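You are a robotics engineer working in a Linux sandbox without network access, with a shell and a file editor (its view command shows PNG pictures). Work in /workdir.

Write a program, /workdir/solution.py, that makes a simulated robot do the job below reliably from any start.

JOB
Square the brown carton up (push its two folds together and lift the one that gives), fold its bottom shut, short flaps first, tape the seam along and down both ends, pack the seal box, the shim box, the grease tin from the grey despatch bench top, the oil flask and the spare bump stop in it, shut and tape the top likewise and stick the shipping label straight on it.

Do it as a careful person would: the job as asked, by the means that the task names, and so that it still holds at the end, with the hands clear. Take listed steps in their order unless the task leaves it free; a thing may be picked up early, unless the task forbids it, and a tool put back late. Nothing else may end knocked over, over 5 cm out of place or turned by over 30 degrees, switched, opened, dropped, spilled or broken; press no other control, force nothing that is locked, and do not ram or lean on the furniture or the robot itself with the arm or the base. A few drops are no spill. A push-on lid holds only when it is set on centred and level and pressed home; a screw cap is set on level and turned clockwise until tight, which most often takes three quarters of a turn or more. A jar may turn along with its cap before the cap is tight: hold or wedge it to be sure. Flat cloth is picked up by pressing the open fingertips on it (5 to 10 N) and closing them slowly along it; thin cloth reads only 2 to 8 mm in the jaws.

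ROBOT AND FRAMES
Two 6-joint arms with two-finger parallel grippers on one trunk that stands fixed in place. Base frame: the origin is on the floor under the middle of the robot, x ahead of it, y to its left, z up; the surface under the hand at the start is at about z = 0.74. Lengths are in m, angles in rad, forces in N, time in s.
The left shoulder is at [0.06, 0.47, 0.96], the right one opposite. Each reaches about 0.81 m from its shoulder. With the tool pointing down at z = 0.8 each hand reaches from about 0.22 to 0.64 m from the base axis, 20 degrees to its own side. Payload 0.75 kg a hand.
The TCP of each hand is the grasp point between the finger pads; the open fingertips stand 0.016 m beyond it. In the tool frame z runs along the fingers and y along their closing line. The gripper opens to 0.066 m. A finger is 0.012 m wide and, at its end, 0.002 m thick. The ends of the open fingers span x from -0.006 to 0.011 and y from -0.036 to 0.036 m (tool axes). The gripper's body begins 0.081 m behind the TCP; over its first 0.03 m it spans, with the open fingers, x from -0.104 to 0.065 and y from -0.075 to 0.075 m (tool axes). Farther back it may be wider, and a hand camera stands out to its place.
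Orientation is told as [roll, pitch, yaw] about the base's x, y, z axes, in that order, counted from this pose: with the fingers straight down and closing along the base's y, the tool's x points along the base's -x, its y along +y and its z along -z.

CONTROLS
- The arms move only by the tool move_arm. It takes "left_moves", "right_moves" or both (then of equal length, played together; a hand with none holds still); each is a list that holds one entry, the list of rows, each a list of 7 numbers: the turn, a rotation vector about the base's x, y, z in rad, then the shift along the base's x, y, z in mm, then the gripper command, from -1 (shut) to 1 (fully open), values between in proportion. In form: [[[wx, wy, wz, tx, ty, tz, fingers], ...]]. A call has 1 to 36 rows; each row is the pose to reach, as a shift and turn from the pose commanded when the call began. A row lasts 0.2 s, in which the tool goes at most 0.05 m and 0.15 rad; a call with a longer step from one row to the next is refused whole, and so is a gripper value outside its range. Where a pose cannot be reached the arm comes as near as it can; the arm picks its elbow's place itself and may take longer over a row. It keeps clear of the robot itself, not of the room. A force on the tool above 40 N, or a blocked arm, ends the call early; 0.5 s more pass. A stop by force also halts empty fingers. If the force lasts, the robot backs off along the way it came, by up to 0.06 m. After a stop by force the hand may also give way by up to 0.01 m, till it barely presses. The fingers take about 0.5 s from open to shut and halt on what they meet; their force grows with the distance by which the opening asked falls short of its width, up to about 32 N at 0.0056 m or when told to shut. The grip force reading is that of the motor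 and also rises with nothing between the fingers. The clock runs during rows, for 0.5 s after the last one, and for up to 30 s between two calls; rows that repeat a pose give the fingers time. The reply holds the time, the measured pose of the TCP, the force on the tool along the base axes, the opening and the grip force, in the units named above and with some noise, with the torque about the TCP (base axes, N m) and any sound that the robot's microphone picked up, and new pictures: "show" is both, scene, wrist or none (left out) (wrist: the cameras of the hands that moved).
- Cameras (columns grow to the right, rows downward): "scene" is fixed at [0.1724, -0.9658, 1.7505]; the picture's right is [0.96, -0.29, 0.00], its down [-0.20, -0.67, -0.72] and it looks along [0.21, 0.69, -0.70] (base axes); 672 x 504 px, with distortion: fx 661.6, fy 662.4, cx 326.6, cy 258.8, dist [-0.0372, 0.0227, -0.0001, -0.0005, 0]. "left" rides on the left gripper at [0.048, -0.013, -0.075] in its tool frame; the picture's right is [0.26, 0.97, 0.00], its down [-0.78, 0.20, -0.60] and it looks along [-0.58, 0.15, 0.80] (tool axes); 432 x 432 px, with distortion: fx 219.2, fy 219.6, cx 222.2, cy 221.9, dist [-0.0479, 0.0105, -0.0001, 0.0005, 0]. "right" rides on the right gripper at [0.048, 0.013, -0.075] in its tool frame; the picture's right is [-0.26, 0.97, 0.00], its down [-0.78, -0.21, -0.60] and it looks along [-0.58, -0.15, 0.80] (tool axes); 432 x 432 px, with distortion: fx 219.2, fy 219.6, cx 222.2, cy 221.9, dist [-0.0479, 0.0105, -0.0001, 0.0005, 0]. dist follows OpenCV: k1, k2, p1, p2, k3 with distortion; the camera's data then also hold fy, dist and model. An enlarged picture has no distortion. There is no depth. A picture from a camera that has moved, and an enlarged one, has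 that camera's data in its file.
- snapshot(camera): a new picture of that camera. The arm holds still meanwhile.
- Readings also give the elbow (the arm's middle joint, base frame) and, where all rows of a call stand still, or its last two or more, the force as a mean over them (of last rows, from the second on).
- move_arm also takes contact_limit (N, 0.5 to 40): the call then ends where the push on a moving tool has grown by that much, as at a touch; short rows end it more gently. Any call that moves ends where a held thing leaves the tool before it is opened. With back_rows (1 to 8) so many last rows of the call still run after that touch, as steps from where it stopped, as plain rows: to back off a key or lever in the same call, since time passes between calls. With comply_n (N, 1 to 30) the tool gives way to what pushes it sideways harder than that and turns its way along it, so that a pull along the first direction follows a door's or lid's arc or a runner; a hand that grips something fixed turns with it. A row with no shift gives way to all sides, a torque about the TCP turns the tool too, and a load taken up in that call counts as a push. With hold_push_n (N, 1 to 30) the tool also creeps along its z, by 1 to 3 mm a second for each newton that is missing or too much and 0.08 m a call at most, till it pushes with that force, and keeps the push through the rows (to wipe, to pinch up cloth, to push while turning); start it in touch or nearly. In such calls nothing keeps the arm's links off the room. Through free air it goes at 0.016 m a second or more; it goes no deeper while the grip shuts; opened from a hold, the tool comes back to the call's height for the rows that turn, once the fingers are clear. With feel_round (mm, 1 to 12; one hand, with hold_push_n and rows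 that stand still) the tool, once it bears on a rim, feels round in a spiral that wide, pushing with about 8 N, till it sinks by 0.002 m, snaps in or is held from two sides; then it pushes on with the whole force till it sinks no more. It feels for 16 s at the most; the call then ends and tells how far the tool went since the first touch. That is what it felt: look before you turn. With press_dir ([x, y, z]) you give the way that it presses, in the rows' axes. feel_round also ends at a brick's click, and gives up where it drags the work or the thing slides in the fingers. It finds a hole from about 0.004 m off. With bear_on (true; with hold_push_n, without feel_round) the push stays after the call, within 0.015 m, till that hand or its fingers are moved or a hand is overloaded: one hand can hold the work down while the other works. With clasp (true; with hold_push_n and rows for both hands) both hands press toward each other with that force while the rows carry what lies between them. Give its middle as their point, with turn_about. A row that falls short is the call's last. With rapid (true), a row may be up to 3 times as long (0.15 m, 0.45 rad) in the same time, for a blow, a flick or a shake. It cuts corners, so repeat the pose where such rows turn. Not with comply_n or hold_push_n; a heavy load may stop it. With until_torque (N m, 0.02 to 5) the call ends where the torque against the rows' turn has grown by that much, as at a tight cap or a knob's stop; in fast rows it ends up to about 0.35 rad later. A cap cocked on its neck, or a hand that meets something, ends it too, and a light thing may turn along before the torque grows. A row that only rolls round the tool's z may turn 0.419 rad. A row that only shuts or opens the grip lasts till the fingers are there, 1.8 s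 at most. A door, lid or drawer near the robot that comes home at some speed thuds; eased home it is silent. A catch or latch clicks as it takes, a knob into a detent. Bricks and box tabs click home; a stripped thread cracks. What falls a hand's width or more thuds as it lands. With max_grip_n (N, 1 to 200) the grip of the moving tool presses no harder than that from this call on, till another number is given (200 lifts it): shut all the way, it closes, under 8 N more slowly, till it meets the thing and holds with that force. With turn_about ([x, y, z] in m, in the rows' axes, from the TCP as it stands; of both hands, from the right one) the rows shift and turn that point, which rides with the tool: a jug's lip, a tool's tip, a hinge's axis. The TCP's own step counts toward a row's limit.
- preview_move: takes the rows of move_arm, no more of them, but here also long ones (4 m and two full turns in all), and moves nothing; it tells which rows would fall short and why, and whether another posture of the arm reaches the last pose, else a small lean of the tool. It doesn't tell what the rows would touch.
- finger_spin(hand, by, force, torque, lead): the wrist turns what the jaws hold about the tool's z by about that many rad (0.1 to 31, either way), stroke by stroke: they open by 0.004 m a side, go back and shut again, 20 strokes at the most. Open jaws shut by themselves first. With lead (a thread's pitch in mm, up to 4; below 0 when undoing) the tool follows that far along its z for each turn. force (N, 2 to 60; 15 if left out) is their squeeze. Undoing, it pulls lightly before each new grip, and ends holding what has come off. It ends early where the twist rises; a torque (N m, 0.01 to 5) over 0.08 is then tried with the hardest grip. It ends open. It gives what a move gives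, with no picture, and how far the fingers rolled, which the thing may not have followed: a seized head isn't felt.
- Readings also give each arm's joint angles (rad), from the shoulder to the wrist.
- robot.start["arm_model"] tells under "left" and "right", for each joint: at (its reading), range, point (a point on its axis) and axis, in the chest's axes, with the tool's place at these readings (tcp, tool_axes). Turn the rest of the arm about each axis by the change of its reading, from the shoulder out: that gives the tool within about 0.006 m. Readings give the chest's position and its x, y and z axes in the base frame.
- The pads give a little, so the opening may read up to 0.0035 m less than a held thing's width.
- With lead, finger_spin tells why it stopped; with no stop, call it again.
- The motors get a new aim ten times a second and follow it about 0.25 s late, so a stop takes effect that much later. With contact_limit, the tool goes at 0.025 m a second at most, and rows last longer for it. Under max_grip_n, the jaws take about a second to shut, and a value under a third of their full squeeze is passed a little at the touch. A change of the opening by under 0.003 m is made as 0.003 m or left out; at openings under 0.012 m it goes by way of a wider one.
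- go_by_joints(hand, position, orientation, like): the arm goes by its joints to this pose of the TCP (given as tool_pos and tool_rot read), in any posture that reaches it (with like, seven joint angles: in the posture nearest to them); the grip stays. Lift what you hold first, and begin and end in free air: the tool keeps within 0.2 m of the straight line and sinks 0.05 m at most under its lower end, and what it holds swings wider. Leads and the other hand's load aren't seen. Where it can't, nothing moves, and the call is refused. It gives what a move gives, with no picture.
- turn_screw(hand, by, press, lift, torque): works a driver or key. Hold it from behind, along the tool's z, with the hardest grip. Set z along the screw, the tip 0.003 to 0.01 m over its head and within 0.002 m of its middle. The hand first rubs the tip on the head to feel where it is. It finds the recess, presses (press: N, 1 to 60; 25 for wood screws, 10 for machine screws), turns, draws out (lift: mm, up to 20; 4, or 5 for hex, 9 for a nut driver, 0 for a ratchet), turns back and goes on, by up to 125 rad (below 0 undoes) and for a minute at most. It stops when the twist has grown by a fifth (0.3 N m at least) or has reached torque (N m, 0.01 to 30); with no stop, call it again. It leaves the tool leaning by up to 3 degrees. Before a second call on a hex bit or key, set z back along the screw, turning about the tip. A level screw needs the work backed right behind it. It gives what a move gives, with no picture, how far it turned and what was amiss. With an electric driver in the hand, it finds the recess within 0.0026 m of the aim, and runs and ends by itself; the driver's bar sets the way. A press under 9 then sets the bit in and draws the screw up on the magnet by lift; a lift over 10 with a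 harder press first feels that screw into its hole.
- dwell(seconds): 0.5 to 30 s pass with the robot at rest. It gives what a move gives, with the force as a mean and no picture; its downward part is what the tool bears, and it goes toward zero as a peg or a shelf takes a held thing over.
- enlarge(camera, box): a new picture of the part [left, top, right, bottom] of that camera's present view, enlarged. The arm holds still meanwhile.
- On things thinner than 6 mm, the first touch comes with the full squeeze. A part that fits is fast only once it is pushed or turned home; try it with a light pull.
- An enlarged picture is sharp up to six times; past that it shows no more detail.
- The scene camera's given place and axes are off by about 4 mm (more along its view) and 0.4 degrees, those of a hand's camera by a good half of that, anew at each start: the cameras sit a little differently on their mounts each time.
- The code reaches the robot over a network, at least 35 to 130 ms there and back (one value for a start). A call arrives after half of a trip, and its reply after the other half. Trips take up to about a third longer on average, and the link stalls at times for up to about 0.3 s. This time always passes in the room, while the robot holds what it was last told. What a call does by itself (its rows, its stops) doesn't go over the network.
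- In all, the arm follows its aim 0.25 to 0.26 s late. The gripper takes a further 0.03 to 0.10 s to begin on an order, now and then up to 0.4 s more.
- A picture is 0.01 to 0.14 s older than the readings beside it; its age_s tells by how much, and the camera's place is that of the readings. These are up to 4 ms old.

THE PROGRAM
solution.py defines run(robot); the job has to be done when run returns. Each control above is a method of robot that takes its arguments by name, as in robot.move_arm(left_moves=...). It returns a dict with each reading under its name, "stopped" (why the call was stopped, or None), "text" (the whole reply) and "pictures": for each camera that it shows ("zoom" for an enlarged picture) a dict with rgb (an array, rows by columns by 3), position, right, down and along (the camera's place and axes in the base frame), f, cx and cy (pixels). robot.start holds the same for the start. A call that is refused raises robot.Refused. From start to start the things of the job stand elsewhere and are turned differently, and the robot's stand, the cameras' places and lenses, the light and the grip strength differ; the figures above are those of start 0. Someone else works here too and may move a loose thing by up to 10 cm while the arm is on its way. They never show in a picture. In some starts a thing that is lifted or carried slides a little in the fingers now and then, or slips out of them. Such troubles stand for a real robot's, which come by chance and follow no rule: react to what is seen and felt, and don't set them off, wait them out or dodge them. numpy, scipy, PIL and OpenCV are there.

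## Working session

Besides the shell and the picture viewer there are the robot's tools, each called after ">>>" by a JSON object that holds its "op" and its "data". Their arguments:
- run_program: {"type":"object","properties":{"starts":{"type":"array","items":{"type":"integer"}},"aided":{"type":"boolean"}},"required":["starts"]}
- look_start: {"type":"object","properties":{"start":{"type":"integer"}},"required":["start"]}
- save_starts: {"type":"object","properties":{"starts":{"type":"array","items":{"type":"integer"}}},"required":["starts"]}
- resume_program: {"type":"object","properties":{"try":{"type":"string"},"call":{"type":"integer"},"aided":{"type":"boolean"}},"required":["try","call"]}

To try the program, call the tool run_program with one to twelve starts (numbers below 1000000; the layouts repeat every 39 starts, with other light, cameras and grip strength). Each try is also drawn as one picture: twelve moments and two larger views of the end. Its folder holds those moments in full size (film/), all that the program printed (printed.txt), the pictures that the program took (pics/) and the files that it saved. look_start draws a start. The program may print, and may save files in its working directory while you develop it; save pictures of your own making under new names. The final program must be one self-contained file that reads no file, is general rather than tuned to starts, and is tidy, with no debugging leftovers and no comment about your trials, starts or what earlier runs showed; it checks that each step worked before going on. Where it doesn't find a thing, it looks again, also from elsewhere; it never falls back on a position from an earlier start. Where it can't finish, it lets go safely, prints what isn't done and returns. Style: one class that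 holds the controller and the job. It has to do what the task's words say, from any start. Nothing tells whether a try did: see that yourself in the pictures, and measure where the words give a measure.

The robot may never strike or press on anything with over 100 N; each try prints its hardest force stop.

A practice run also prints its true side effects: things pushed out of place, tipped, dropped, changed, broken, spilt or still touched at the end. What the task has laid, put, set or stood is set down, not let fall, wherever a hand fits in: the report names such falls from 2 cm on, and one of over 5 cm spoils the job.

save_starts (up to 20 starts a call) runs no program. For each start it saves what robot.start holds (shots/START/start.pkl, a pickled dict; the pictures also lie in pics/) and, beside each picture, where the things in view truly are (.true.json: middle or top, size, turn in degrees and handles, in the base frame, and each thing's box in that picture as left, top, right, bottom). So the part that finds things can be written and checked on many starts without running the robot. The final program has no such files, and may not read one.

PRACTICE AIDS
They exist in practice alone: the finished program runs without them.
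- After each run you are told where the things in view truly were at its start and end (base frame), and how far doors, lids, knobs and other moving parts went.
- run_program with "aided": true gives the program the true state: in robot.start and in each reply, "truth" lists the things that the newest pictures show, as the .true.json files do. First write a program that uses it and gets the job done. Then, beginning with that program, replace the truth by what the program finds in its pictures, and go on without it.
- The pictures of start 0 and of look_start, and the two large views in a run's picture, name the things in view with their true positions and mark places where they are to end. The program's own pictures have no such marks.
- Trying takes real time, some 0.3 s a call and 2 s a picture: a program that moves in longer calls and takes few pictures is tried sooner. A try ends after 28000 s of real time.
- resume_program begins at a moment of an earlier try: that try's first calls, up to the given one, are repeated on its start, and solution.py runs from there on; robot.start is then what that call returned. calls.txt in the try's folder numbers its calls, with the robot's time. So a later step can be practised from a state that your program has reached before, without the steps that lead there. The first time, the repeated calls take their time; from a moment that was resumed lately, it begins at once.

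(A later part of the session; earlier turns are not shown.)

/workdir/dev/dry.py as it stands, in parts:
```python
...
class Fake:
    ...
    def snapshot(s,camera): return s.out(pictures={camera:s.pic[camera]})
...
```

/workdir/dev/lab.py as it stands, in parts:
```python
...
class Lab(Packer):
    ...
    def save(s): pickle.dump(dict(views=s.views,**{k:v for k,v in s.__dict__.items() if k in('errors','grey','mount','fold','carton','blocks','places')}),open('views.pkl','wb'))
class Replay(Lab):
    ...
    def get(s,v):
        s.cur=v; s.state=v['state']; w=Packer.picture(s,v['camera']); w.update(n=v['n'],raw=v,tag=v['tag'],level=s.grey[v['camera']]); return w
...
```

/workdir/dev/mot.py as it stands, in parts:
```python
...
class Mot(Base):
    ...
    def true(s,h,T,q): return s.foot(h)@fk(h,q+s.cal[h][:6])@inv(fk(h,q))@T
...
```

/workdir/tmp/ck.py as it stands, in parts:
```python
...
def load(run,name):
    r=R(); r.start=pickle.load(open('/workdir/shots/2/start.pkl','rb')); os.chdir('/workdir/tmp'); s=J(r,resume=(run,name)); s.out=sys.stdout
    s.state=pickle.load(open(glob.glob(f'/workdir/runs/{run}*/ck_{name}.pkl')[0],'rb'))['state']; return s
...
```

```bash
cd /workdir; cat src/a_poses.py | sed -n 1,255p
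```

```text
# ---------------------------------------------------------------- poses of the hands at work


def at_left_fold(fold, x, z, dip):
    """The left fingertips on the bench as a stop for the flat carton's left fold."""
    return fold @ tip_pose([x - 0.006 * np.sin(dip), 0, z + 0.006 * np.cos(dip)], slope(X, dip), X)


def at_right_fold(fold, corner, gap, lift=0.0):
    """The right fingertips against the right fold, which has risen with the walls."""
    spot = [LENGTH + WIDTH * np.cos(corner) + gap + 0.005, 0, WIDTH * np.sin(corner) + lift + 0.0015]
    return fold @ tip_pose(spot, slope(-X, 74 * DEG), -Z)


def hooked(fold, corner, push=0.0, lift=0.0):
    """The right hand with one finger on either side of the risen fold."""
    dip = 68 * DEG
    x = LENGTH + WIDTH * np.cos(corner) - 0.066 / np.sin(dip) - push
    spot = np.array([x, 0, 2 * CARD + WIDTH * np.sin(corner) + lift])
    return fold @ tip_pose(spot + 0.033 * np.array([np.sin(dip), 0, -np.cos(dip)]), slope(-X, dip), -Y)


def on_blank(hand, folds, x):
    """The way of an open hand that rides on the flat carton, x from its left fold."""

    def way(across):
        riding = tip_pose([x, 0, 0.015], slope([SIDE[hand], across, 0], 68 * DEG), -Z)
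        return [leaned(hand, fold @ riding) for fold in folds]

    return way(easiest(hand, way, (0.6, 0, -0.6, -1.5)))


def at_end_wall(hand, carton, spot, tilt, gap=0.0, roll=1):
    """Open fingertips on the hand's own end wall, in line with a spot inside the carton."""
    reach = LENGTH / 2 + CARD + gap + 0.006 * abs(np.sin(tilt))
    return carton @ tip_pose(spot - SIDE[hand] * reach * X, slope(SIDE[hand] * X, tilt), -roll * Z)


def standing_up(tube, place):
    """The way of the lying carton through the air on to its far flaps at a place."""
    way, start = [tube], tube @ pose(axes=rot(-X * np.pi / 2))
    for angle in np.linspace(0, np.pi / 2, 7):
        frame = blend(start, place, angle / (np.pi / 2)) @ pose(axes=rot(X * (np.pi / 2 - angle)))
        frame[2, 3] = TABLE + (WIDTH / 2 + CARD) * np.cos(angle) + ON_FLAPS * np.sin(angle)
        way.append(shifted(frame, 0.02 * Z))
    return way + [frame]


def turning_over(start, end):
    """The way of the carton from its open flaps onto its shut end, rolling in the air."""
    middle = at_height(end, 0.185)
    rolled = round(np.arctan2(start[2, 1], start[2, 2]) / (np.pi / 2)) * 90
    way = [start, shifted(start, 0.02 * Z)]
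    way += [middle @ pose(axes=rot(X * roll * DEG)) for roll in range(rolled, 181, 18)]
    end = end @ pose(axes=rot(X * np.pi))
    return way + [blend(way[-1], shifted(end, 0.015 * Z), share) for share in (0.33, 0.67, 1)] + [end]


def on_flap(side, angle, radius, lean, press=0.0):
    """A spot on the outer face of an upper flap (0 to 3), and a tool's z and x there."""
    out, short = heading((side - 1) * np.pi / 2), side % 2
    z, x = -np.sin(lean) * out - np.cos(lean) * Z, np.sin(lean) * Z - np.cos(lean) * out
    run, face = np.cos(angle) * Z - np.sin(angle) * out, np.cos(angle) * out + np.sin(angle) * Z
    crease = out * (LENGTH if short else WIDTH) / 2 + Z * CREASE[short]
    return crease + radius * run + face * (CARD + 0.006 * abs(x @ face) - press), z, x


def round_flap(hand, carton, angle=0.0, back=0.0):
    """The hand round its own end of the upright long flap that is nearer to the robot."""
    spot = on_flap(0, angle, 0.04, 0, CARD / 2)[0] - 0.09 * SIDE[hand] * X
    return carton @ tip_pose(spot, rot(-X * angle) @ slope(SIDE[hand] * X, 58 * DEG), -Z) @ pose(-back * Z)


def on_lid(hand, carton):
    """An open hand on top of the shut carton."""
    x, towards = {"left": (-0.106, -5), "right": (0.098, 155)}[hand]
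    return leaned(hand, carton @ tip_pose([x, 0, ON_END + 0.003], slope(heading(towards * DEG), 65 * DEG), -Z))


def inside_long_flap(hand, carton, degrees, rise=0.0):
    """The shut left hand against the inner face of the nearer long flap, the right hand against the farther one."""
    apart, radius = np.interp(degrees, [5, 25, 50], [0, 0.02, 0.03]), np.interp(degrees, [30, 65], [0.066, 0.082])
    spot = on_flap(1 - SIDE[hand], degrees * DEG, radius, 0, CARD + 0.005)[0] + [-apart * SIDE[hand], 0, rise]
    dip = np.interp(degrees, [25, 50], [68, 48]) * DEG
    return leaned(hand, carton @ tip_pose(spot, slope(SIDE[hand] * X, dip), -Z))


def on_short_flap(hand, carton, angles, press=0.0):
    """The shut hand's way on its short flap, tilted so that its rail slips in between the long flaps."""

    def way(roll, angles=(0, 90, 158), press=0.0):
        frames, tilt = [], rot(X * 25 * DEG)
        for degrees in angles:
            radius, lean = np.interp(degrees, [100, 150], [0.058, 0.066]), np.interp(degrees, [105, 150], [18, 0]) * DEG
            spot, z, x = on_flap(2 + SIDE[hand], degrees * DEG, radius, lean, press)
            frames.append(carton @ tip_pose(spot + 0.035 * Y, tilt @ z, tilt @ rot(z * roll * DEG) @ x))
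        return frames

    return way(easiest(hand, way, (0, 25, -25, 40, -40)), angles, press)


def bending(side, carton, degrees, rest):
    """The force that bends an upper flap so far from the angle at which it rests."""
    face = np.cos(degrees * DEG) * heading((side - 1) * np.pi / 2) + np.sin(degrees * DEG) * Z
    return -np.interp(degrees - rest, [0, 12, 40], [0, 2.4, 3.8]) * carton[:3, :3] @ face


def on_long_flap(hand, carton, degrees, press=0.0):
    """The shut right hand on its long flap; the open left hand on its own, and at last astride the seam."""
    angle = degrees * DEG
    if hand == "right":
        spot, z, _ = on_flap(0, angle, 0.056, 12 * DEG, press + 0.004 * np.cos(angle))
        return carton @ tip_pose(spot + 0.005 * X, rot(Y * 25 * DEG) @ z, -X)
    roll = rot(-X * np.interp(degrees, [0, 55, 90], [5, 25, 0]) * DEG)
    spot = on_flap(2, angle, 0.054, 0, press)[0] - 0.006 * np.cos(angle) * np.array([0, np.cos(angle), np.sin(angle)])
    return carton @ pose(spot - 0.026 * X - 0.033 * roll[:, 1], roll @ axes(slope(X, 53 * DEG), -Z)) @ pose(-FINGERTIP)


def beside_seam(carton, press):
    """The left hand on the shut carton, clear of the tape gun's track."""
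    return carton @ tip_pose([-0.03, 0.064, ON_END + 0.003 - press], slope(-Y, 55 * DEG), -Y)


def gun_frame(carton, x, z, dip):
    """The tape gun in the seam's plane with its roller at x, z of the carton, pointing along the seam and dipping."""
    return carton @ pose([x, 0, z], axes(-Y, slope(X, dip * DEG))) @ pose(-ROLLER)


def gun_grasp(lean, tilt=0):
    """The tool across the handle, in the tape gun's frame; it leans back and tilts sideways (degrees)."""
    return pose([-0.042, -0.0165, 0.025], rot(X * tilt * DEG) @ axes(slope(X, (90 - lean) * DEG), X))


def raising(place, grasp):
    """The tool's way as it raises the gun's handle until the gun hangs at its lean in the fingers, and on up."""
    frame, pivot = place @ grasp, (GUN_LEAN + 5) * DEG - np.arcsin(grasp[0, 2])
    way = [shifted(frame, place[:3, :3] @ [1 - np.cos(angle), 0, np.sin(angle)] * 0.19)
           for angle in np.linspace(0, pivot, 4)]
    return way + [leaned("right", shifted(way[-1], 0.05 * Z))]


def hand_axes(lean, tilt):
    """A tool that points down, leans back about its closing line and tilts sideways (degrees)."""
    return rot(X * tilt * DEG) @ axes(slope(X, (90 - lean) * DEG), -X)


def into_slot(carton, name, held=None):
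    """The way of the tool down to an item's place in the carton, for an item held at that frame of the tool.

    The hand is tilted and weaves, so that its fingers and the two ends of its rail pass the flaps' edges in turn.
    """
    (x, y, z), lean = SLOTS[name]
    turn, half = hand_axes(lean, 24 * np.sign(y)), np.array(THINGS[name][:3]) * [1, 1, 0.5]
    held = pose(FINGERTIP, hand_axes(lean, 0).T) @ pose(-half[2] * Z) if held is None else held
    middle = turn @ apply(held, half[2] * Z)
    end = np.array([x - middle[0], y - turn[1] @ FINGERTIP, z - CREASE[1] + half @ [0, 0.4, 0.91] - middle[2]])
    rail = ON_FLAPS + 0.083 * turn[2, 2]
    weave = [(-0.01, ON_FLAPS + 0.06), (-0.01, ON_FLAPS + 0.015), (0.011, rail + 0.058), (0.011, rail + 0.022),
             (-0.011, rail + 0.002), (-0.011, rail - 0.036), (0, end[2] + 0.008), (0, end[2])]
    return [carton @ pose([end[0], end[1] + aside * np.sign(y), max(height, end[2])], turn) for aside, height in weave]


def pinching(frame, point, dip, swing):
    """A hand with one finger under and one over a sheet that slopes by dip, swung aside in that plane (degrees)."""
    return frame @ pose(point, axes(slope(X, dip * DEG), Y) @ rot(Y * swing * DEG)) @ pose(-FINGERTIP)


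def peeling(label, swing):
    """The left hand's way to the label's edge that overhangs the feeder, and up from there."""
    stations = [(-0.085, 0.075), (-0.045, 0.075), (-0.055, 0.095), (-0.075, 0.155)]
    return [pinching(label, [x, 0, z], 20, swing) for x, z in stations]


def laying(carton, swing):
    """The left hand's way down to the carton with the drooping label, and away from it."""
    stations = [(-0.029, 0.095), (-0.029, 0.06), (-0.037, 0.04), (-0.044, 0.02), (-0.047, 0.008),
                (-0.073, 0.014), (-0.13, 0.06)]
    return [pinching(carton, [x, LABEL_Y, ON_END + z], 25, swing) for x, z in stations]


def dabbing(carton, x, y, z):
    """The shut right hand over a spot of the label."""
    return carton @ tip_pose([x, LABEL_Y + y, ON_END + z], slope([-0.3, 1, 0], 65 * DEG), X)


# ---------------------------------------------------------------- the room that the work needs


def sweep(poses, points):
    """Middles and radii of balls that cover these hand poses and carton points, and the arms' least margin."""
    middles, radii, least = [np.reshape(points, (-1, 3))], [np.zeros(np.size(points) // 3)], np.inf
    for hand, frame in poses:
        joints, margin = joints_for(hand, frame)
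        balls = arm_balls(hand, joints)
        middles, radii, least = middles + [balls[0]], radii + [balls[1]], min(least, margin)
    return np.concatenate(middles), np.concatenate(radii), least


def clasps(frame, spot, tilt):
    return [(hand, at_end_wall(hand, frame, spot, tilt * DEG, 0.025, -1)) for hand in SIDE]


def joined(*needs):
    middles, radii, margins = zip(*needs)
    return np.concatenate(middles), np.concatenate(radii), min(margins)


def overbending(fold):
    """The room for pushing the walls over, in which the carton drifts a little, and for clasping it afterwards."""
    fold = fold @ pose([-0.016, 0.007, 0])
    poses = [("left", at_left_fold(fold, 0.016, 0, 51 * DEG)), ("right", hooked(fold, 135 * DEG, -0.02))]
    points = [carton_points(lying(fold, corner), corner) for corner in np.array([90, 115, 138]) * DEG]
    return sweep(poses + clasps(lying(fold, np.pi / 2), STANDING_SPOT, 0), points)


def squaring(fold, slide):
    poses = [("left", at_left_fold(fold, -0.01, 0, dip * DEG)) for dip in (51, 62)]
    poses += [("right", at_right_fold(fold, 0, 0.012)), ("right", hooked(fold, 20 * DEG, -0.02))]
    points = [carton_points(lying(fold, corner), corner) for corner in np.array([2, 80]) * DEG]
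    return joined(sweep(poses, points), overbending(fold @ pose(slide * X)))


def taping(place):
    poses, held, low = [], gun_grasp(GUN_LEAN), at_height(place, ON_END)
    for carton in (low, at_height(place, ON_FLAPS)):
        poses += [(hand, round_flap(hand, carton)) for hand in SIDE]
        poses += [(hand, on_long_flap(hand, carton, degrees)) for hand in SIDE for degrees in (0, 55, 90)]
        poses += [("left", beside_seam(carton, 0)), ("right", gun_frame(carton, 0.14, 0, 90) @ held)]
        poses += [("right", gun_frame(carton, x, z, dip) @ held)
                  for x, z, dip in ((0.14, 0.1, 90), (-0.145, 0.06, 35), (-0.14, 0, 35), (-0.16, 0, 56))]
    gun = [apply(gun_frame(low, x, 0, dip), GUN_BALLS[:, :3] + [0.02, 0.04, 0]) for x, dip in ((0.14, 90), (-0.16, 56))]
    return sweep(poses, np.concatenate([carton_points(low, flaps=np.r_[OPEN, SHUT]), *gun]))


def packing(place):
    low, high = at_height(place, ON_END), at_height(place, ON_FLAPS)
    poses = [("left", frame) for name in SLOTS for frame in into_slot(low, name)[3::4]]
    poses += [(hand, frame) for hand in SIDE for carton in (low, high)
              for frame in on_short_flap(hand, carton, (0, 150))]
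    way = turning_over(low, low)
    poses += clasps(high, STANDING_SPOT, 8) + clasps(way[-1], TURNING_SPOT, -25) + clasps(way[7], TURNING_SPOT, 0)
    return sweep(poses, carton_points(low, flaps=np.r_[OPEN, SHUT]))


def labelling(label, swing, place):
    """The room for labelling; its margin also counts the gap between the carton and the hand that peels the label."""
    shut = np.r_[SHUT, SHUT]
    middles, radii, at_feeder = sweep([("left", frame) for frame in peeling(label, swing)], [])
    gap = (block_gap(carton_block(place, np.pi / 2, shut), middles) - radii).min()
    poses = [("left", frame) for frame in laying(place, swing)]
    poses += [("right", dabbing(place, x, 0, 0)) for x in (-0.044, 0.04)]
    middles, radii, least = sweep(poses, carton_points(place, flaps=shut))
    return middles, radii, min(least, at_feeder, 9 * gap)
```

```bash
cd /workdir; cat mk.sh; cat > dev/k1.py <<'E'
import numpy as np
def run(robot):
    out=open('log.txt','w')
    st=robot.start
    for k in ('time_s','right_tool_pos','right_tool_rot','right_opening','right_joint angles','right_force','text'): print(k,st.get(k),file=out)
    for c in ('scene','right','left'):
        r=robot.snapshot(camera=c)
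        for t in r.get('truth',[]):
            if 'gun' in str(t): print(c,t,file=out)
    out.close()
E
./mk.sh k1; cat solution.py | head
```

```text
#!/bin/bash
printf "import sys\nsys.dont_write_bytecode=True\nsys.path.insert(0,'/workdir/dev')\nfrom $1 import run\n" > /workdir/solution.py
import sys
sys.dont_write_bytecode=True
sys.path.insert(0,'/workdir/dev')
from k1 import run
```

>>> {"op": "resume_program", "data": {"try": "146_start41", "call": 289, "aided": true}}

```text
start 41: the program ran to its end; ended at 546 s after 3 calls; force stops 0; side effects: none; picture: runs/147_start41/film.png
truly, at the start (base frame, m): brown carton middle [0.467, -0.152, 0.742], turned -82.0 degrees; seal box middle [0.264, -0.027, 0.756], turned -80.0 degrees; brown carton inside top [0.423, -0.158, 0.828], turned -82.0 degrees; shim box middle [0.372, 0.038, 0.751], turned -115.0 degrees; grease tin middle [0.492, 0.081, 0.753], turned 123.0 degrees; oil flask middle [0.451, 0.197, 0.755], turned 121.0 degrees; spare bump stop middle [0.304, 0.198, 0.76], turned -138.0 degrees; shipping label middle [0.616, 0.122, 0.815], turned -86.0 degrees; brown carton left bottom flap middle [0.373, -0.13, 0.749], turned to 0.0 degrees (shut 90.0, open 0.0); brown carton front bottom flap middle [0.374, -0.165, 0.742], turned to 0.0 degrees (shut 90.0, open 0.0); brown carton left wall middle [0.462, -0.117, 0.749], turned to 2.0 degrees (shut 90.0, open 0.0); brown carton back bottom flap middle [0.397, -0.333, 0.752], turned to 0.0 degrees (shut 90.0, open 0.0); brown carton left top flap middle [0.551, -0.105, 0.749], turned to 0.0 degrees (shut 90.0, open 0.0); brown carton back wall middle [0.49, -0.321, 0.752], turned to 178.0 degrees (shut 90.0, open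 0.0); brown carton front top flap middle [0.56, -0.139, 0.742], turned to 0.0 degrees (shut 90.0, open 0.0); brown carton right bottom flap middle [0.406, -0.368, 0.745], turned to -0.0 degrees (shut 90.0, open 0.0)
truly, at the end (base frame, m): brown carton middle [0.336, -0.187, 0.876], turned -24.0 degrees; seal box middle [0.521, 0.279, 0.756], turned -26.0 degrees; brown carton inside top [0.372, -0.108, 0.921], turned -24.0 degrees; shim box middle [0.267, 0.297, 0.751], turned -125.0 degrees; grease tin middle [0.428, 0.319, 0.753], turned -159.0 degrees; oil flask middle [0.451, 0.197, 0.755], turned 121.0 degrees; spare bump stop middle [0.261, 0.177, 0.76], turned 69.0 degrees; shipping label middle [0.616, 0.122, 0.815], turned -86.0 degrees; brown carton left bottom flap middle [0.302, -0.079, 0.923], turned to 90.9 degrees (shut 90.0, open 0.0); brown carton left wall middle [0.264, -0.06, 0.876], turned to 87.8 degrees (shut 90.0, open 0.0); red tape gun middle [0.566, -0.865, 0.768], turned 95.0 degrees; brown carton back wall middle [0.413, -0.032, 0.876], turned to 92.2 degrees (shut 90.0, open 0.0); brown carton back bottom flap middle [0.395, -0.071, 0.927], turned to 90.4 degrees (shut 90.0, open 0.0); brown carton left top flap middle [0.264, -0.06, 0.787], turned to 0.0 degrees (shut 90.0, open 0.0); brown carton back top flap middle [0.413, -0.032, 0.783], turned to 0.9 degrees (shut 90.0, open 0.0); brown carton front bottom flap middle [0.354, -0.148, 0.927], turned to 90.3 degrees (shut 90.0, open 0.0)
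truly, parts that move: brown carton left bottom flap turns from 90 (shut) to 0 (open) degrees: 0 at the start, 0 to 146.1 on the way, 90.9 at the end; brown carton front bottom flap turns from 90 (shut) to 0 (open) degrees: 0 at the start, 0 to 90.3 on the way, 90.3 at the end; brown carton left wall turns from 90 (shut) to 0 (open) degrees: 2 at the start, 2 to 135 on the way, 87.8 at the end; brown carton back bottom flap turns from 90 (shut) to 0 (open) degrees: 0 at the start, 0 to 90.4 on the way, 90.4 at the end; brown carton left top flap turns from 90 (shut) to 0 (open) degrees: 0 at the start, 0 to 0 on the way, 0 at the end; brown carton back wall turns from 90 (shut) to 0 (open) degrees: 178 at the start, 45 to 178 on the way, 92.2 at the end; brown carton front top flap turns from 90 (shut) to 0 (open) degrees: 0 at the start, -1.5 to 1.4 on the way, -1.5 at the end; brown carton right bottom flap turns from 90 (shut) to 0 (open) degrees: -0 at the start, -0.1 to 156 on the way, 95 at the end
```

```bash
cd /workdir; cp final.py solution.py; cat runs/147_start41/log.txt; python3 - <<'E'
import pickle,json,glob
for f in glob.glob('shots/2/*true.json')+glob.glob('shots/2/pics/*true.json'):
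    for t in json.load(open(f)) if isinstance(json.load(open(f)),list) else json.load(open(f)).get('things',[]):
        if 'gun' in str(t): print(f,t)
E
sed -n 1,140p src/d_look.py
```

```text
time_s 545.2
right_tool_pos [0.4703, -0.6576, 1.0566]
right_tool_rot [0.035, 0.644, -2.768]
right_opening 0.0
right_joint angles [-0.649, 0.051, 0.0, 1.655, 0.585, 1.108, 1.95]
right_force [-1.4, 2.2, -2.1]
text time_s: 545.2
left_tool_pos: [0.2583, 0.2425, 1.0619]
left_tool_rot: [0.028, -0.002, -0.016]
left_force: [2.4, -2.3, 2.5]
left_ft_torque: [0.19, 0.21, 0.06]
left_opening: 0.0659
left_gripper_force: 0.0
left_joint angles: [0.867, -0.176, 0.0, 1.763, -0.019, 1.576, 0.85]
left_elbow: [0.064, 0.4661, 1.2659]
right_tool_pos: [0.4703, -0.6576, 1.0566]
right_tool_rot: [0.035, 0.644, -2.768]
right_force: [-1.4, 2.2, -2.1]
right_ft_torque: [-0.11, -0.16, -0.14]
right_opening: 0.0
right_gripper_force: 18.2
right_joint angles: [-0.649, 0.051, 0.0, 1.655, 0.585, 1.108, 1.95]
right_elbow: [0.1189, -0.5151, 1.257]
right joints allow a turn about the tool's z of: [1.047, -4.887]
chest position: [0.0001, -0.0001, 0.9601]
chest axes: [[1.0, 0.0, 0.0], [0.0, 1.0, 0.0], [0.0, 0.0, 1.0]]
heard: thud
stopped in row 33 (right hand): the held thing left the tool; the commanded pose is now the measured one
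scene {'name': 'red tape gun', 'centre': [0.567, -0.865, 0.767], 'size': [0.307, 0.125, 0.058], 'yaw': 95.0, 'tilt': 174, 'foot_top_z': [0.725, 0.81], 'handles': [[0.558, -0.959, 0.761]]}
right {'name': 'red tape gun', 'centre': [0.568, -0.866, 0.767], 'size': [0.307, 0.125, 0.058], 'yaw': 95.0, 'tilt': 176, 'foot_top_z': [0.728, 0.807], 'handles': [[0.56, -0.96, 0.761]]}
left {'name': 'red tape gun', 'centre': [0.566, -0.865, 0.767], 'size': [0.307, 0.125, 0.058], 'yaw': 95.0, 'tilt': 175, 'foot_top_z': [0.725, 0.81], 'handles': [[0.558, -0.96, 0.761]]}

    # ------------------------------------------------------------ looking

    def picture(self, camera, box=None):
        """A view through a camera, with the parts that the arms hide marked as not known."""
        if camera in SIDE:
            self.call("dwell", seconds=0.5)
        if box is None:
            reply = self.call("snapshot", camera=camera)
        else:
            reply = self.call("enlarge", camera=camera, box=[int(edge) for edge in box])
        picture = next(iter(reply["pictures"].values()))
        lens, rgb = straighten(picture)
        view = dict(lens=lens, camera=camera, mount=camera_pose(picture))
        if camera in SIDE:
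            view.update(joints=self.joints(camera), mount=inverse(self.reading(camera)) @ view["mount"])
        eye, hidden = self.eye(view), np.zeros(rgb.shape[:2], np.uint8)
        grey = bench_colour(view, eye, rgb)
        self.grey[camera] = self.grey[camera] if grey is None else grey
        view.update(colour_maps(rgb, self.grey[camera]))
        for hand in SIDE:
            if hand == camera:
                for side in (-1, 1):
                    finger = (FINGER_HULL + self.opening(hand) / 2 * Y) * [1, side, 1]
                    fill_hull(hidden, project(view, inverse(self.tool(hand)) @ eye, finger))
                continue
            for middle, radius in zip(*arm_balls(hand, self.joints(hand), self.opening(hand))):
                depth = (middle - eye[:3, 3]) @ eye[:3, 2]
                if depth > 0.02:
                    size = (radius + 0.015) / depth * view["lens"][0, 0]
                    pixel = np.clip(project(view, eye, middle), -9000, 9000).astype(int)
                    cv2.circle(hidden, pixel.tolist(), int(size), 1, -1)
        hidden &= (view["value"] < 0.7) & (view["tape"] < 0.5)
        view["known"] = 1 - cv2.dilate(hidden, np.ones((5, 5))).astype(np.float32)
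        return view

    def eye(self, view, errors=None):
        """Where the view's camera truly was."""
        camera = view["camera"]
        errors = (errors or self.errors)[camera]
        mount = nudged(view["mount"], errors[12:])
        return true_pose(camera, errors, view["joints"]) @ mount if camera in SIDE else mount

    def above(self, views, names, height, low, high, step):
        return from_above(views, [self.eye(view) for view in views], names, height, low, high, step)

    def facing(self, hand, place, target, roll=0.0):
        """Tool pose with the hand's camera at place, seeing target where the fingers leave its picture free."""
        mount = self.mount[hand]
        sight = axes(mount[:3, :3] @ [0, -0.4, 1], X)
        home = unit((shoulder(hand) - place) * [1, 1, 0])
        turn = axes(np.asarray(target) - place, rot(Z * roll) @ home - 0.3 * Z) @ sight.T
        return pose(place - turn @ mount[:3, 3], turn)

    def viewpoints(self, hand, target, places, rolls=(0, 0.6, -0.6, 1.2, -1.2), other=None):
        """Those poses for a look at target from these places that the arm can take in free air."""
        other = self.aim[OTHER[hand]] if other is None else joints_for(OTHER[hand], other)[0]
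        for place in places:
            for roll in rolls:
                frame = self.facing(hand, np.array(place, float), target, roll)
                joints, margin = joints_for(hand, frame)
                if margin > 0.12 and self.clearance(hand, joints, other) > 0.035:
                    yield frame

    def look(self, hand, target, places):
        """A view of target from the first of these places that the hand can get to, as a list."""
        for frame in self.viewpoints(hand, target, places):
            self.travel(grip={hand: 1}, **{hand: frame})
            return [self.picture(hand)]
        return []

    def withdraw(self, *hands):
        """Takes hands up and to their own sides."""
        self.travel(**{hand: pose([0.26, 0.36 * SIDE[hand] - 0.12, 1.06], TOOL_DOWN) for hand in hands})

    def overview(self):
        """Views that together show the whole bench."""
        views = []
        for hand, targets in (("right", [(0.42, -0.6), (0.48, -0.22)]),
                              ("left", [(0.36, -0.04), (0.55, 0.2), (0.32, 0.28)])):
            for x, y in targets:
                places = [(x - back, y + SIDE[hand] * 0.04, z) for back in (0.06, 0.1, 0.15) for z in (1.14, 1.2)]
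                views += self.look(hand, [x, y, TABLE], places)
            self.withdraw(hand)
        return views + [self.picture("scene")]

    def views_of(self, target, hands, turn=0.0):
        """Views of target by those of these hands that are empty, each from its own side, and by the scene camera."""
        frames = {}
        for hand in [hand for hand in hands if hand not in self.held]:
            way = bearing(shoulder(hand) - target) + SIDE[hand] * turn
            places = [target + out * heading(way + aside) + up * Z
                      for out, up in ((0.25, 0.29), (0.29, 0.26), (0.19, 0.35)) for aside in (0, 0.4, -0.4)]
            for frame in islice(self.viewpoints(hand, target, places, other=frames.get(OTHER[hand])), 1):
                frames[hand] = frame
        if frames:
            self.travel(grip=dict.fromkeys(frames, 1), **frames)
        return [self.picture(camera) for camera in [*frames, "scene"]]

    def calibrate(self, views):
        """Finds the flat carton and, from views of it in many postures, how the arms and cameras truly stand."""
        views = list(views)
        maps, grid = self.above(views, ["card"], TABLE + 0.007, (0.05, -0.75), (0.8, 0.25), 0.005)
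        score, fold = match(maps, grid, BLANK, np.arange(-170, -9, 4) * DEG)
        if score < 0.4:
            raise Trouble("the flat carton was not found")
        middle, fold = fold[:3, 3], fold @ pose([-(LENGTH + WIDTH) / 2, 0, -0.007])
        chance = np.random.default_rng(0)
        for hand in ("right", "left"):
            places = middle + chance.uniform([-0.28, -0.3, 0.22], [0.06, 0.36, 0.42], (150, 3))
            frames = list(self.viewpoints(hand, middle, places, (-1.3, -0.6, 0, 0.6, 1.3)))
            postures = np.array([joints_for(hand, frame)[0] for frame in frames]) * [2, 2, 2, 1, 1, 0.7]
            nearest, chosen = np.linalg.norm(postures - postures.mean(axis=0), axis=1), []
            for _ in range(7):
                chosen.append(nearest.argmax())
                nearest = np.minimum(nearest, np.linalg.norm(postures - postures[chosen[-1]], axis=1))
            for k in sorted(chosen, key=lambda k: postures[k, 5]):
                self.travel(**{hand: frames[k]})
                views.append(self.picture(hand))
            self.withdraw(hand)

        seen = {hand: np.zeros(18) for hand in SIDE}
        for hand in SIDE:
            seen[hand][12:15] = camera_shift([view for view in views if view["camera"] == hand])

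        def errors(x):
            return dict(left=seen["left"] + x[4:22], right=seen["right"] + x[22:40], scene=np.r_[np.zeros(12), x[40:]])

        def scene(x):
            corner = 2 * DEG + x[3]
            return carton_panels(lying(slid(fold, x), corner), corner), [self.eye(view, errors(x)) for view in views]

        arm = [0.012] * 3 + [0.05] * 3 + [0.007] * 3 + [0.01] * 3 + [0.0005] * 3 + [0.005] * 3
        spread = [0.05, 0.05, 0.2, 0.004] + arm + arm + [0.005] * 3 + [0.007] * 3
        x, share = fit_outline(views, scene, spread, (0.06, 0.04, 0.02, 0.01, 0.005, 0.003, 0.002))
        if share < 0.5:
            raise Trouble("the cameras' views of the flat carton do not agree")
        self.errors = errors(x)
        self.goal = {hand: self.tool(hand) for hand in SIDE}
        self.note_carton(lying(slid(fold, x), 2 * DEG), 2 * DEG, np.zeros(8))
```

View /workdir/runs/147_start41/film.png

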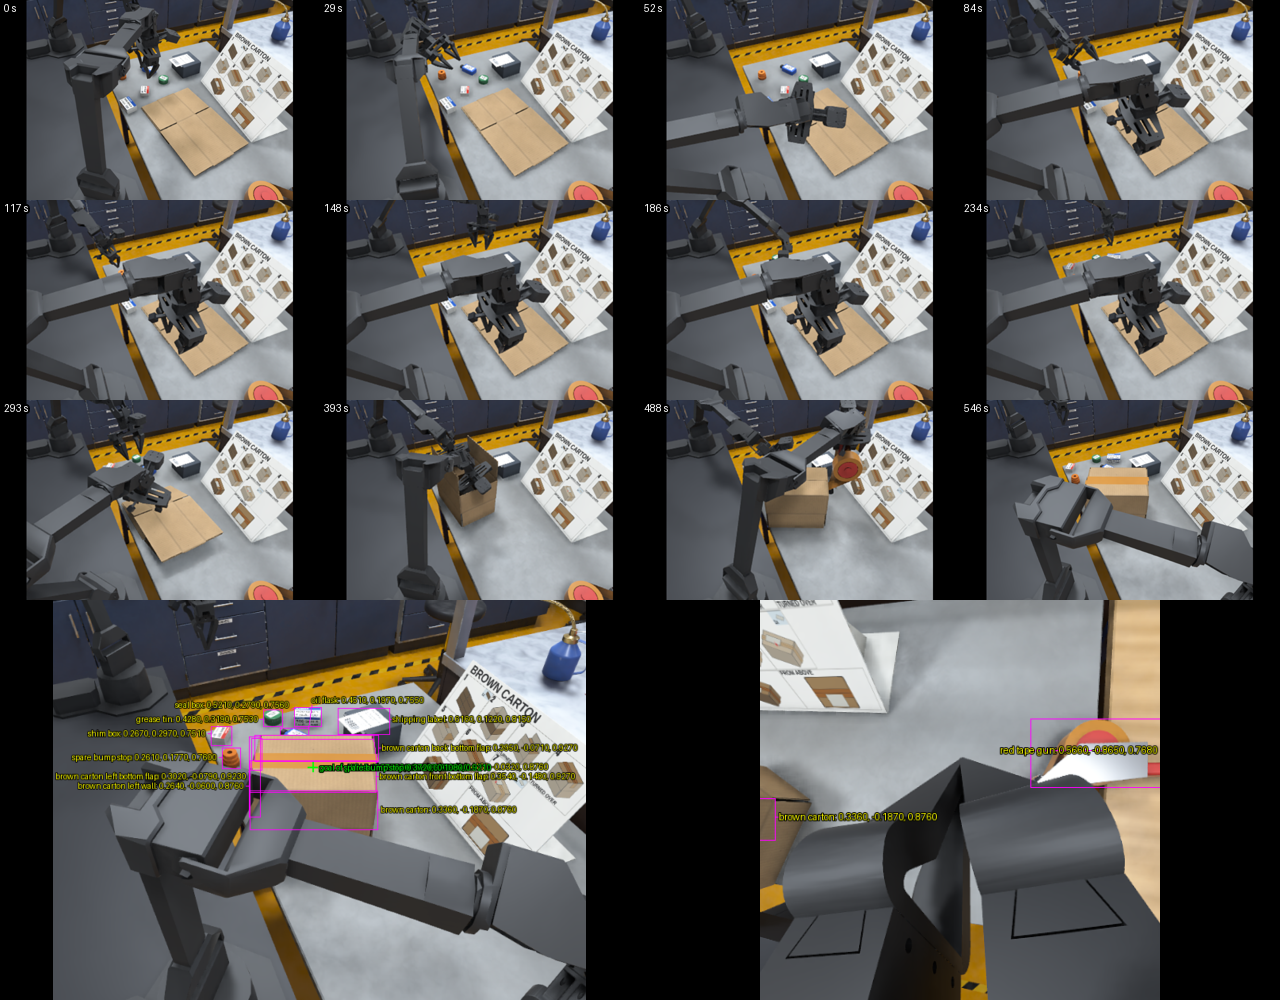

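```bash
cd /workdir; grep -nE "\b(8[6-9][0-9]|90[0-9])\.[0-9]" runs/146_start40/calls.txt | cut -d: -f2 | tr '\n' ';'; grep -n "def gun_true" -A22 dev/lab.py; sed -n 40,80p src/a_geom.py; cat > dev/k1.py <<'E'
import numpy as np, pickle
def run(robot):
    out=open('log.txt','w')
    st=robot.start; keep=[st]
    print(st.get('text'),file=out)
    for c in ('scene','right','left'):
        r=robot.snapshot(camera=c); keep.append(r)
        for t in r.get('truth',[]):
            if 'gun' in t['name'] or 'flask' in t['name']: print(c,t,file=out)
    pickle.dump(keep,open('keep.pkl','wb'))
    out.close()
E
./mk.sh k1
```

```text
485 860.5 s move_arm;486 862.1 s move_arm;487 864.1 s move_arm;488 866.1 s move_arm;489 867.9 s move_arm;490 869.5 s move_arm;491 872.7 s move_arm;492 874.5 s move_arm;493 875.5 s dwell;494 875.6 s snapshot;495 875.7 s snapshot;496 878.9 s move_arm;497 880.0 s dwell;498 880.1 s snapshot;499 882.1 s move_arm;500 883.2 s dwell;501 883.2 s snapshot;502 884.6 s move_arm;503 885.7 s dwell;504 885.7 s snapshot;505 887.7 s move_arm;506 891.1 s move_arm;507 892.1 s dwell;508 892.2 s snapshot;509 893.9 s move_arm;510 897.2 s move_arm;511 898.6 s move_arm;512 900.8 s move_arm;513 903.0 s move_arm;514 905.3 s move_arm;515 906.3 s dwell;516 906.4 s snapshot;517 907.5 s dwell;518 907.6 s snapshot;519 907.7 s snapshot;STANDING_SPOT, TURNING_SPOT = np.array([0, 0.028, 0.02]), np.array([0, 0, -0.02])

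# Each item's place in the carton, clear of the short flaps' sweep, and the hand's lean (degrees) that lets it in.
SLOTS = {
    "seal box": ((-0.005, -0.04, 0), 16),
    "shim box": ((0.08, -0.04, 0), 36),
    "grease tin": ((-0.005, -0.04, 0.03), 24),
    "oil flask": ((0, 0.04, 0), 10),
    "spare bump stop": ((0, 0.04, 0.028), 20),
}

# The tape gun in its own frame (x along the handle, z along the axle): its roll, its roller and balls that cover it.
ROLL, ROLLER, GUN_LEAN = np.array([0.036, 0.01, 0.029]), np.array([0.1415, -0.05, 0.029]), 53
AT_END, AT_TOP = LENGTH / 2 + CARD + 0.012, ON_END + 0.012
GUN_BALLS = np.array([[*ROLL, 0.056], [*ROLLER, 0.028], [0.1, -0.03, 0.029, 0.03], [-0.14, -0.0165, 0.029, 0.02]])

# Ranges of hue and saturation, and the least brightness against the bench.
COLOURS = {
    "card": ((24, 42), (0.2, 0.52), 0.15),
    "tape": ((20, 35.5), (0.53, 0.84), 0.3),
    "orange": ((13, 28.5), (0.47, 2), 0.3),
    "amber": ((13, 38), (0.44, 2), 0.3),
    "red": ((-14, 11), (0.22, 2), 0.4),
    "green": ((120, 165), (0.17, 2), 0.25),
    "blue": ((208, 236), (0.2, 2), 0.6),
    "grey": ((-99, 399), (-1, 0.14), 0.66),
}

# Patterns of things seen from above. A part is a colour map, a weight, a shape and the holes in that shape;
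# a shape is a disc (x, y, radius) or a rectangle (x, y, half length, half width).
BLANK = [("card", 1, (0, 0, 0.205, 0.136)), ("card", -0.7, (0, 0, 0.245, 0.176), (0, 0, 0.205, 0.136))]
BOARD = [("light", 4, (0.006, 0, 0.006, 0.21)), ("light", -3, (-0.006, 0, 0.006, 0.21)),
         ("grey", 2, (-0.006, 0, 0.006, 0.21)), ("light", 1, (0.04, 0, 0.04, 0.21))]
GUN_ON_RIM = [("tape", 1, (0.02, 0, 0.065, 0.02)), ("tape", -1, (0.02, 0, 0.065, 0.05), (0.02, 0, 0.065, 0.03)),
              ("tape", -0.5, (-0.12, 0, 0.05, 0.02)), ("red", 1, (-0.12, 0, 0.05, 0.015)), ("red", -2, (0, 0, 0.05))]


def striped_box(colour, length, width):
    box, stripe = (0, 0, length, width), (0, 0.74 * width, length, 0.26 * width)
    white = (0, -0.26 * width, length, 0.74 * width)
    around = (0, -0.26 * width - 0.004, length + 0.006, 0.74 * width + 0.002)
```

>>> {"op": "resume_program", "data": {"try": "146_start41", "call": 288, "aided": true}}

```text
start 41: the program ran to its end; ended at 538 s after 3 calls; force stops 0; side effects: w gun is still touched; picture: runs/148_start41/film.png
truly, at the start (base frame, m): brown carton middle [0.467, -0.152, 0.742], turned -82.0 degrees; seal box middle [0.264, -0.027, 0.756], turned -80.0 degrees; brown carton inside top [0.423, -0.158, 0.828], turned -82.0 degrees; shim box middle [0.372, 0.038, 0.751], turned -115.0 degrees; grease tin middle [0.492, 0.081, 0.753], turned 123.0 degrees; oil flask middle [0.451, 0.197, 0.755], turned 121.0 degrees; spare bump stop middle [0.304, 0.198, 0.76], turned -138.0 degrees; shipping label middle [0.616, 0.122, 0.815], turned -86.0 degrees; brown carton left bottom flap middle [0.373, -0.13, 0.749], turned to 0.0 degrees (shut 90.0, open 0.0); brown carton front bottom flap middle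 [0.374, -0.165, 0.742], turned to 0.0 degrees (shut 90.0, open 0.0); brown carton left wall middle [0.462, -0.117, 0.749], turned to 2.0 degrees (shut 90.0, open 0.0); brown carton back bottom flap middle [0.397, -0.333, 0.752], turned to 0.0 degrees (shut 90.0, open 0.0); brown carton left top flap middle [0.551, -0.105, 0.749], turned to 0.0 degrees (shut 90.0, open 0.0); brown carton back wall middle [0.49, -0.321, 0.752], turned to 178.0 degrees (shut 90.0, open 0.0); brown carton front top flap middle [0.56, -0.139, 0.742], turned to 0.0 degrees (shut 90.0, open 0.0); brown carton right bottom flap middle [0.406, -0.368, 0.745], turned to -0.0 degrees (shut 90.0, open 0.0)
truly, at the end (base frame, m): brown carton middle [0.336, -0.187, 0.876], turned -24.0 degrees; seal box middle [0.521, 0.279, 0.756], turned -26.0 degrees; brown carton inside top [0.372, -0.108, 0.921], turned -24.0 degrees; shim box middle [0.267, 0.297, 0.751], turned -125.0 degrees; grease tin middle [0.428, 0.319, 0.753], turned -159.0 degrees; oil flask middle [0.451, 0.197, 0.755], turned 121.0 degrees; spare bump stop middle [0.261, 0.177, 0.76], turned 69.0 degrees; shipping label middle [0.616, 0.122, 0.815], turned -86.0 degrees; red tape gun middle [0.298, -0.076, 1.196], turned -24.0 degrees; brown carton left bottom flap middle [0.302, -0.079, 0.923], turned to 90.9 degrees (shut 90.0, open 0.0); brown carton front bottom flap middle [0.354, -0.148, 0.927], turned to 90.3 degrees (shut 90.0, open 0.0); brown carton back bottom flap middle [0.395, -0.071, 0.927], turned to 90.4 degrees (shut 90.0, open 0.0); brown carton left wall middle [0.264, -0.06, 0.876], turned to 87.8 degrees (shut 90.0, open 0.0); brown carton back wall middle [0.413, -0.032, 0.876], turned to 92.2 degrees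 (shut 90.0, open 0.0); brown carton right bottom flap middle [0.447, -0.14, 0.92], turned to 95.0 degrees (shut 90.0, open 0.0); brown carton left top flap middle [0.264, -0.06, 0.787], turned to 0.0 degrees (shut 90.0, open 0.0)
truly, parts that move: brown carton left bottom flap turns from 90 (shut) to 0 (open) degrees: 0 at the start, 0 to 146.1 on the way, 90.9 at the end; brown carton front bottom flap turns from 90 (shut) to 0 (open) degrees: 0 at the start, 0 to 90.3 on the way, 90.3 at the end; brown carton left wall turns from 90 (shut) to 0 (open) degrees: 2 at the start, 2 to 135 on the way, 87.8 at the end; brown carton back bottom flap turns from 90 (shut) to 0 (open) degrees: 0 at the start, 0 to 90.4 on the way, 90.4 at the end; brown carton left top flap turns from 90 (shut) to 0 (open) degrees: 0 at the start, 0 to 0 on the way, 0 at the end; brown carton back wall turns from 90 (shut) to 0 (open) degrees: 178 at the start, 45 to 178 on the way, 92.2 at the end; brown carton front top flap turns from 90 (shut) to 0 (open) degrees: 0 at the start, -1.5 to 1.4 on the way, -1.5 at the end; brown carton right bottom flap turns from 90 (shut) to 0 (open) degrees: -0 at the start, -0.1 to 156 on the way, 95 at the end
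```

```bash
cd /workdir; cat runs/148_start41/log.txt; grep -rn "def gun_true" -A18 dev/*.py | head -40; ls runs/148_start41/pics | tail; python3 - <<'E'
from PIL import Image
import glob
fs=sorted(glob.glob('/workdir/runs/148_start41/pics/*.png'))[-3:]
ims=[Image.open(f).convert('RGB') for f in fs]
W=sum(i.width for i in ims); m=Image.new('RGB',(W,504)); x=0
for i in ims: m.paste(i,(x,0)); x+=i.width
m.save('/workdir/tmp/m1.png')
E
```

```text
time_s: 537.6
left_tool_pos: [0.2588, 0.2419, 1.062]
left_tool_rot: [0.026, -0.002, -0.014]
left_force: [5.2, -5.1, 0.9]
left_ft_torque: [-0.26, -0.15, 0.05]
left_opening: 0.0659
left_gripper_force: 0.0
left_joint angles: [0.866, -0.175, 0.0, 1.761, -0.019, 1.576, 0.852]
left_elbow: [0.064, 0.4651, 1.2659]
right_tool_pos: [0.2761, -0.0652, 1.2364]
right_tool_rot: [-0.536, -0.532, 1.482]
right_force: [-3.4, -9.9, -14.6]
right_ft_torque: [0.2, -0.01, -0.01]
right_opening: 0.0231
right_gripper_force: 23.1
right_joint angles: [1.255, 0.044, 0.0, 1.089, -0.419, 1.396, -0.136]
right_elbow: [0.0819, -0.4011, 1.257]
right joints allow a turn about the tool's z of: [3.142, -2.793]
chest position: [0.0001, -0.0001, 0.9601]
chest axes: [[1.0, 0.0, 0.0], [0.0, 1.0, 0.0], [0.0, 0.0, 1.0]]
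scene {'name': 'oil flask', 'centre': [0.451, 0.197, 0.755], 'size': [0.094, 0.044, 0.03], 'yaw': 121.0, 'tilt': 0, 'foot_top_z': [0.74, 0.77]}
scene {'name': 'red tape gun', 'centre': [0.298, -0.075, 1.196], 'size': [0.307, 0.125, 0.058], 'yaw': -23.0, 'tilt': 90, 'foot_top_z': [1.031, 1.361], 'handles': [[0.257, -0.058, 1.28]]}
right {'name': 'oil flask', 'centre': [0.451, 0.197, 0.755], 'size': [0.094, 0.044, 0.03], 'yaw': 121.0, 'tilt': 0, 'foot_top_z': [0.74, 0.77]}
right {'name': 'red tape gun', 'centre': [0.298, -0.076, 1.196], 'size': [0.307, 0.125, 0.058], 'yaw': -24.0, 'tilt': 90, 'foot_top_z': [1.03, 1.361], 'handles': [[0.257, -0.057, 1.279]]}
left {'name': 'oil flask', 'centre': [0.451, 0.197, 0.755], 'size': [0.094, 0.044, 0.03], 'yaw': 121.0, 'tilt': 0, 'foot_top_z': [0.74, 0.77]}
left {'name': 'red tape gun', 'centre': [0.298, -0.076, 1.196], 'size': [0.307, 0.125, 0.058], 'yaw': -24.0, 'tilt': 90, 'foot_top_z': [1.03, 1.361], 'handles': [[0.257, -0.057, 1.279]]}
dev/g.py:83:    def gun_true(s,guess):
dev/g.py-84-        t=s.truth['red tape gun']; hb=np.array([.1535,.0625,.029])
dev/g.py-85-        def res(x):
dev/g.py-86-            G=nudged(guess,x); R=G[:3,:3]
dev/g.py-87-            return np.r_[(apply(G,[0,0,.029])-t['centre'])*1e3,(apply(G,[-.094,-.0165,.029])-t['handles'][0])*1e3,np.degrees(np.arccos(np.clip(R[2,2],-1,1)))-t['tilt'],
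dev/g.py-88-              np.degrees(wrap(np.arctan2(R[1,0],R[0,0])-DEG*t['yaw']))*np.hypot(R[0,0],R[1,0]),(2*np.abs(R[2])@hb-np.diff(t['foot_top_z'])[0])*500,x[3:]]
dev/g.py-89-        return nudged(guess,least_squares(res,np.zeros(6)).x)
dev/g.py-90-    def take_gun(s,G,b=40*DEG):
dev/g.py-91-        s.home=G; s.grasp=pose([-.042,-.0165,.025],axes([np.sin(b),0,-np.cos(b)],X)); T=G@s.grasp
dev/g.py-92-        s.swing(right=T@pose(-Z*.04)@np.eye(4)+np.outer([0,0,.1,0],[0,0,0,1]),grip={'right':.4}); s.move(right=T@pose(-Z*.03),free=['right']); s.move(right=T,speed=.05)
dev/g.py-93-        s.move(grip={'right':-1},rest=5); s.st('grasp',hands=['right'])
dev/g.py-94-        s.move(right=shifted(T,Z*.2),speed=.1,free=['right'])
dev/g.py-95-    def gun_obs(s,tag='',update=False,r=.1):
dev/g.py-96-        P=apply(s.tool('right')@inverse(s.grasp),ROLLER); p=s.robot.start['pictures']['scene'] if 'scene' in s.robot.start.get('pictures',{}) else None
dev/g.py-97-        if not hasattr(s,'sc'): s.sc={k:v for k,v in s.picture('scene').items() if k not in('rgb','truth')}
dev/g.py-98-        q=apply(inverse(camera_pose(s.sc)),P); u=q[:2]/q[2]*s.sc['f']+[s.sc['cx'],s.sc['cy']]; w=r/q[2]*s.sc['f']; u=np.clip(u,w,[672-w,504-w])
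dev/g.py-99-        s.picture('scene',np.r_[u-w,u+w])
dev/g.py-100-        if 'red tape gun' in s.truth and not s.dry():
dev/g.py-101-            G=s.gun_true(s.tool('right')@inverse(s.grasp)); g=inverse(G)@s.tool('right')
--
dev/j.py:62:    def gun_true(s,guess):
dev/j.py-63-        t=s.truth['red tape gun']; hb=np.array([.1535,.0625,.029])
dev/j.py-64-        def res(x):
dev/j.py-65-            G=nudged(guess,x); R=G[:3,:3]
dev/j.py-66-            return np.r_[(apply(G,[0,0,.029])-t['centre'])*1e3,(apply(G,[-.094,-.0165,.029])-t['handles'][0])*1e3,np.degrees(np.arccos(np.clip(R[2,2],-1,1)))-t['tilt'],
dev/j.py-67-              np.degrees(wrap(np.arctan2(R[1,0],R[0,0])-DEG*t['yaw']))*np.hypot(R[0,0],R[1,0]),(2*np.abs(R[2])@hb-np.diff(t['foot_top_z'])[0])*500,x[3:]]
dev/j.py-68-        return nudged(guess,least_squares(res,np.zeros(6)).x)
dev/j.py-69-    def gun_note(s,tag):
dev/j.py-70-        if 'red tape gun' in s.fresh:
dev/j.py-71-            G=s.gun_true(s.tool('right')@s.held['right'][1]); g=inverse(G)@s.tool('right')
dev/j.py-72-            s.p(tag,'gun in hand',(difference(gun_grasp(52),g)*[1e3,1e3,1e3,57.3,57.3,57.3]).round(1)); return inverse(g)
dev/j.py-73-    def sight_gun(s):
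dev/j.py-74-        s.tag='gun'
dev/j.py-75-        try: super().sight_gun(); share=LAST[0]
dev/j.py-76-        finally: s.tag=''
dev/j.py-77-        g=inverse(s.held['right'][1]); T=s.tool('right')@s.held['right'][1]; e=''
dev/j.py-78-        if 'red tape gun' in s.truth: G=s.gun_true(T); e=((apply(T,ROLLER)-apply(G,ROLLER))@s.carton[:3,:3]*1e3).round(0),(rotvec(T@inverse(G))@s.carton[:3,:3]/DEG).round(0)
dev/j.py-79-        s.p(f'sight {share:.2f}',(difference(gun_grasp(40),g)*[1e3,1e3,1e3,57.3,57.3,57.3]).round(1),'err',e)
dev/j.py-80-    def roll(s,*st,**k):
--
333_scene.json
333_scene.png
334_right.json
334_right.png
335_left.json
335_left.png
```

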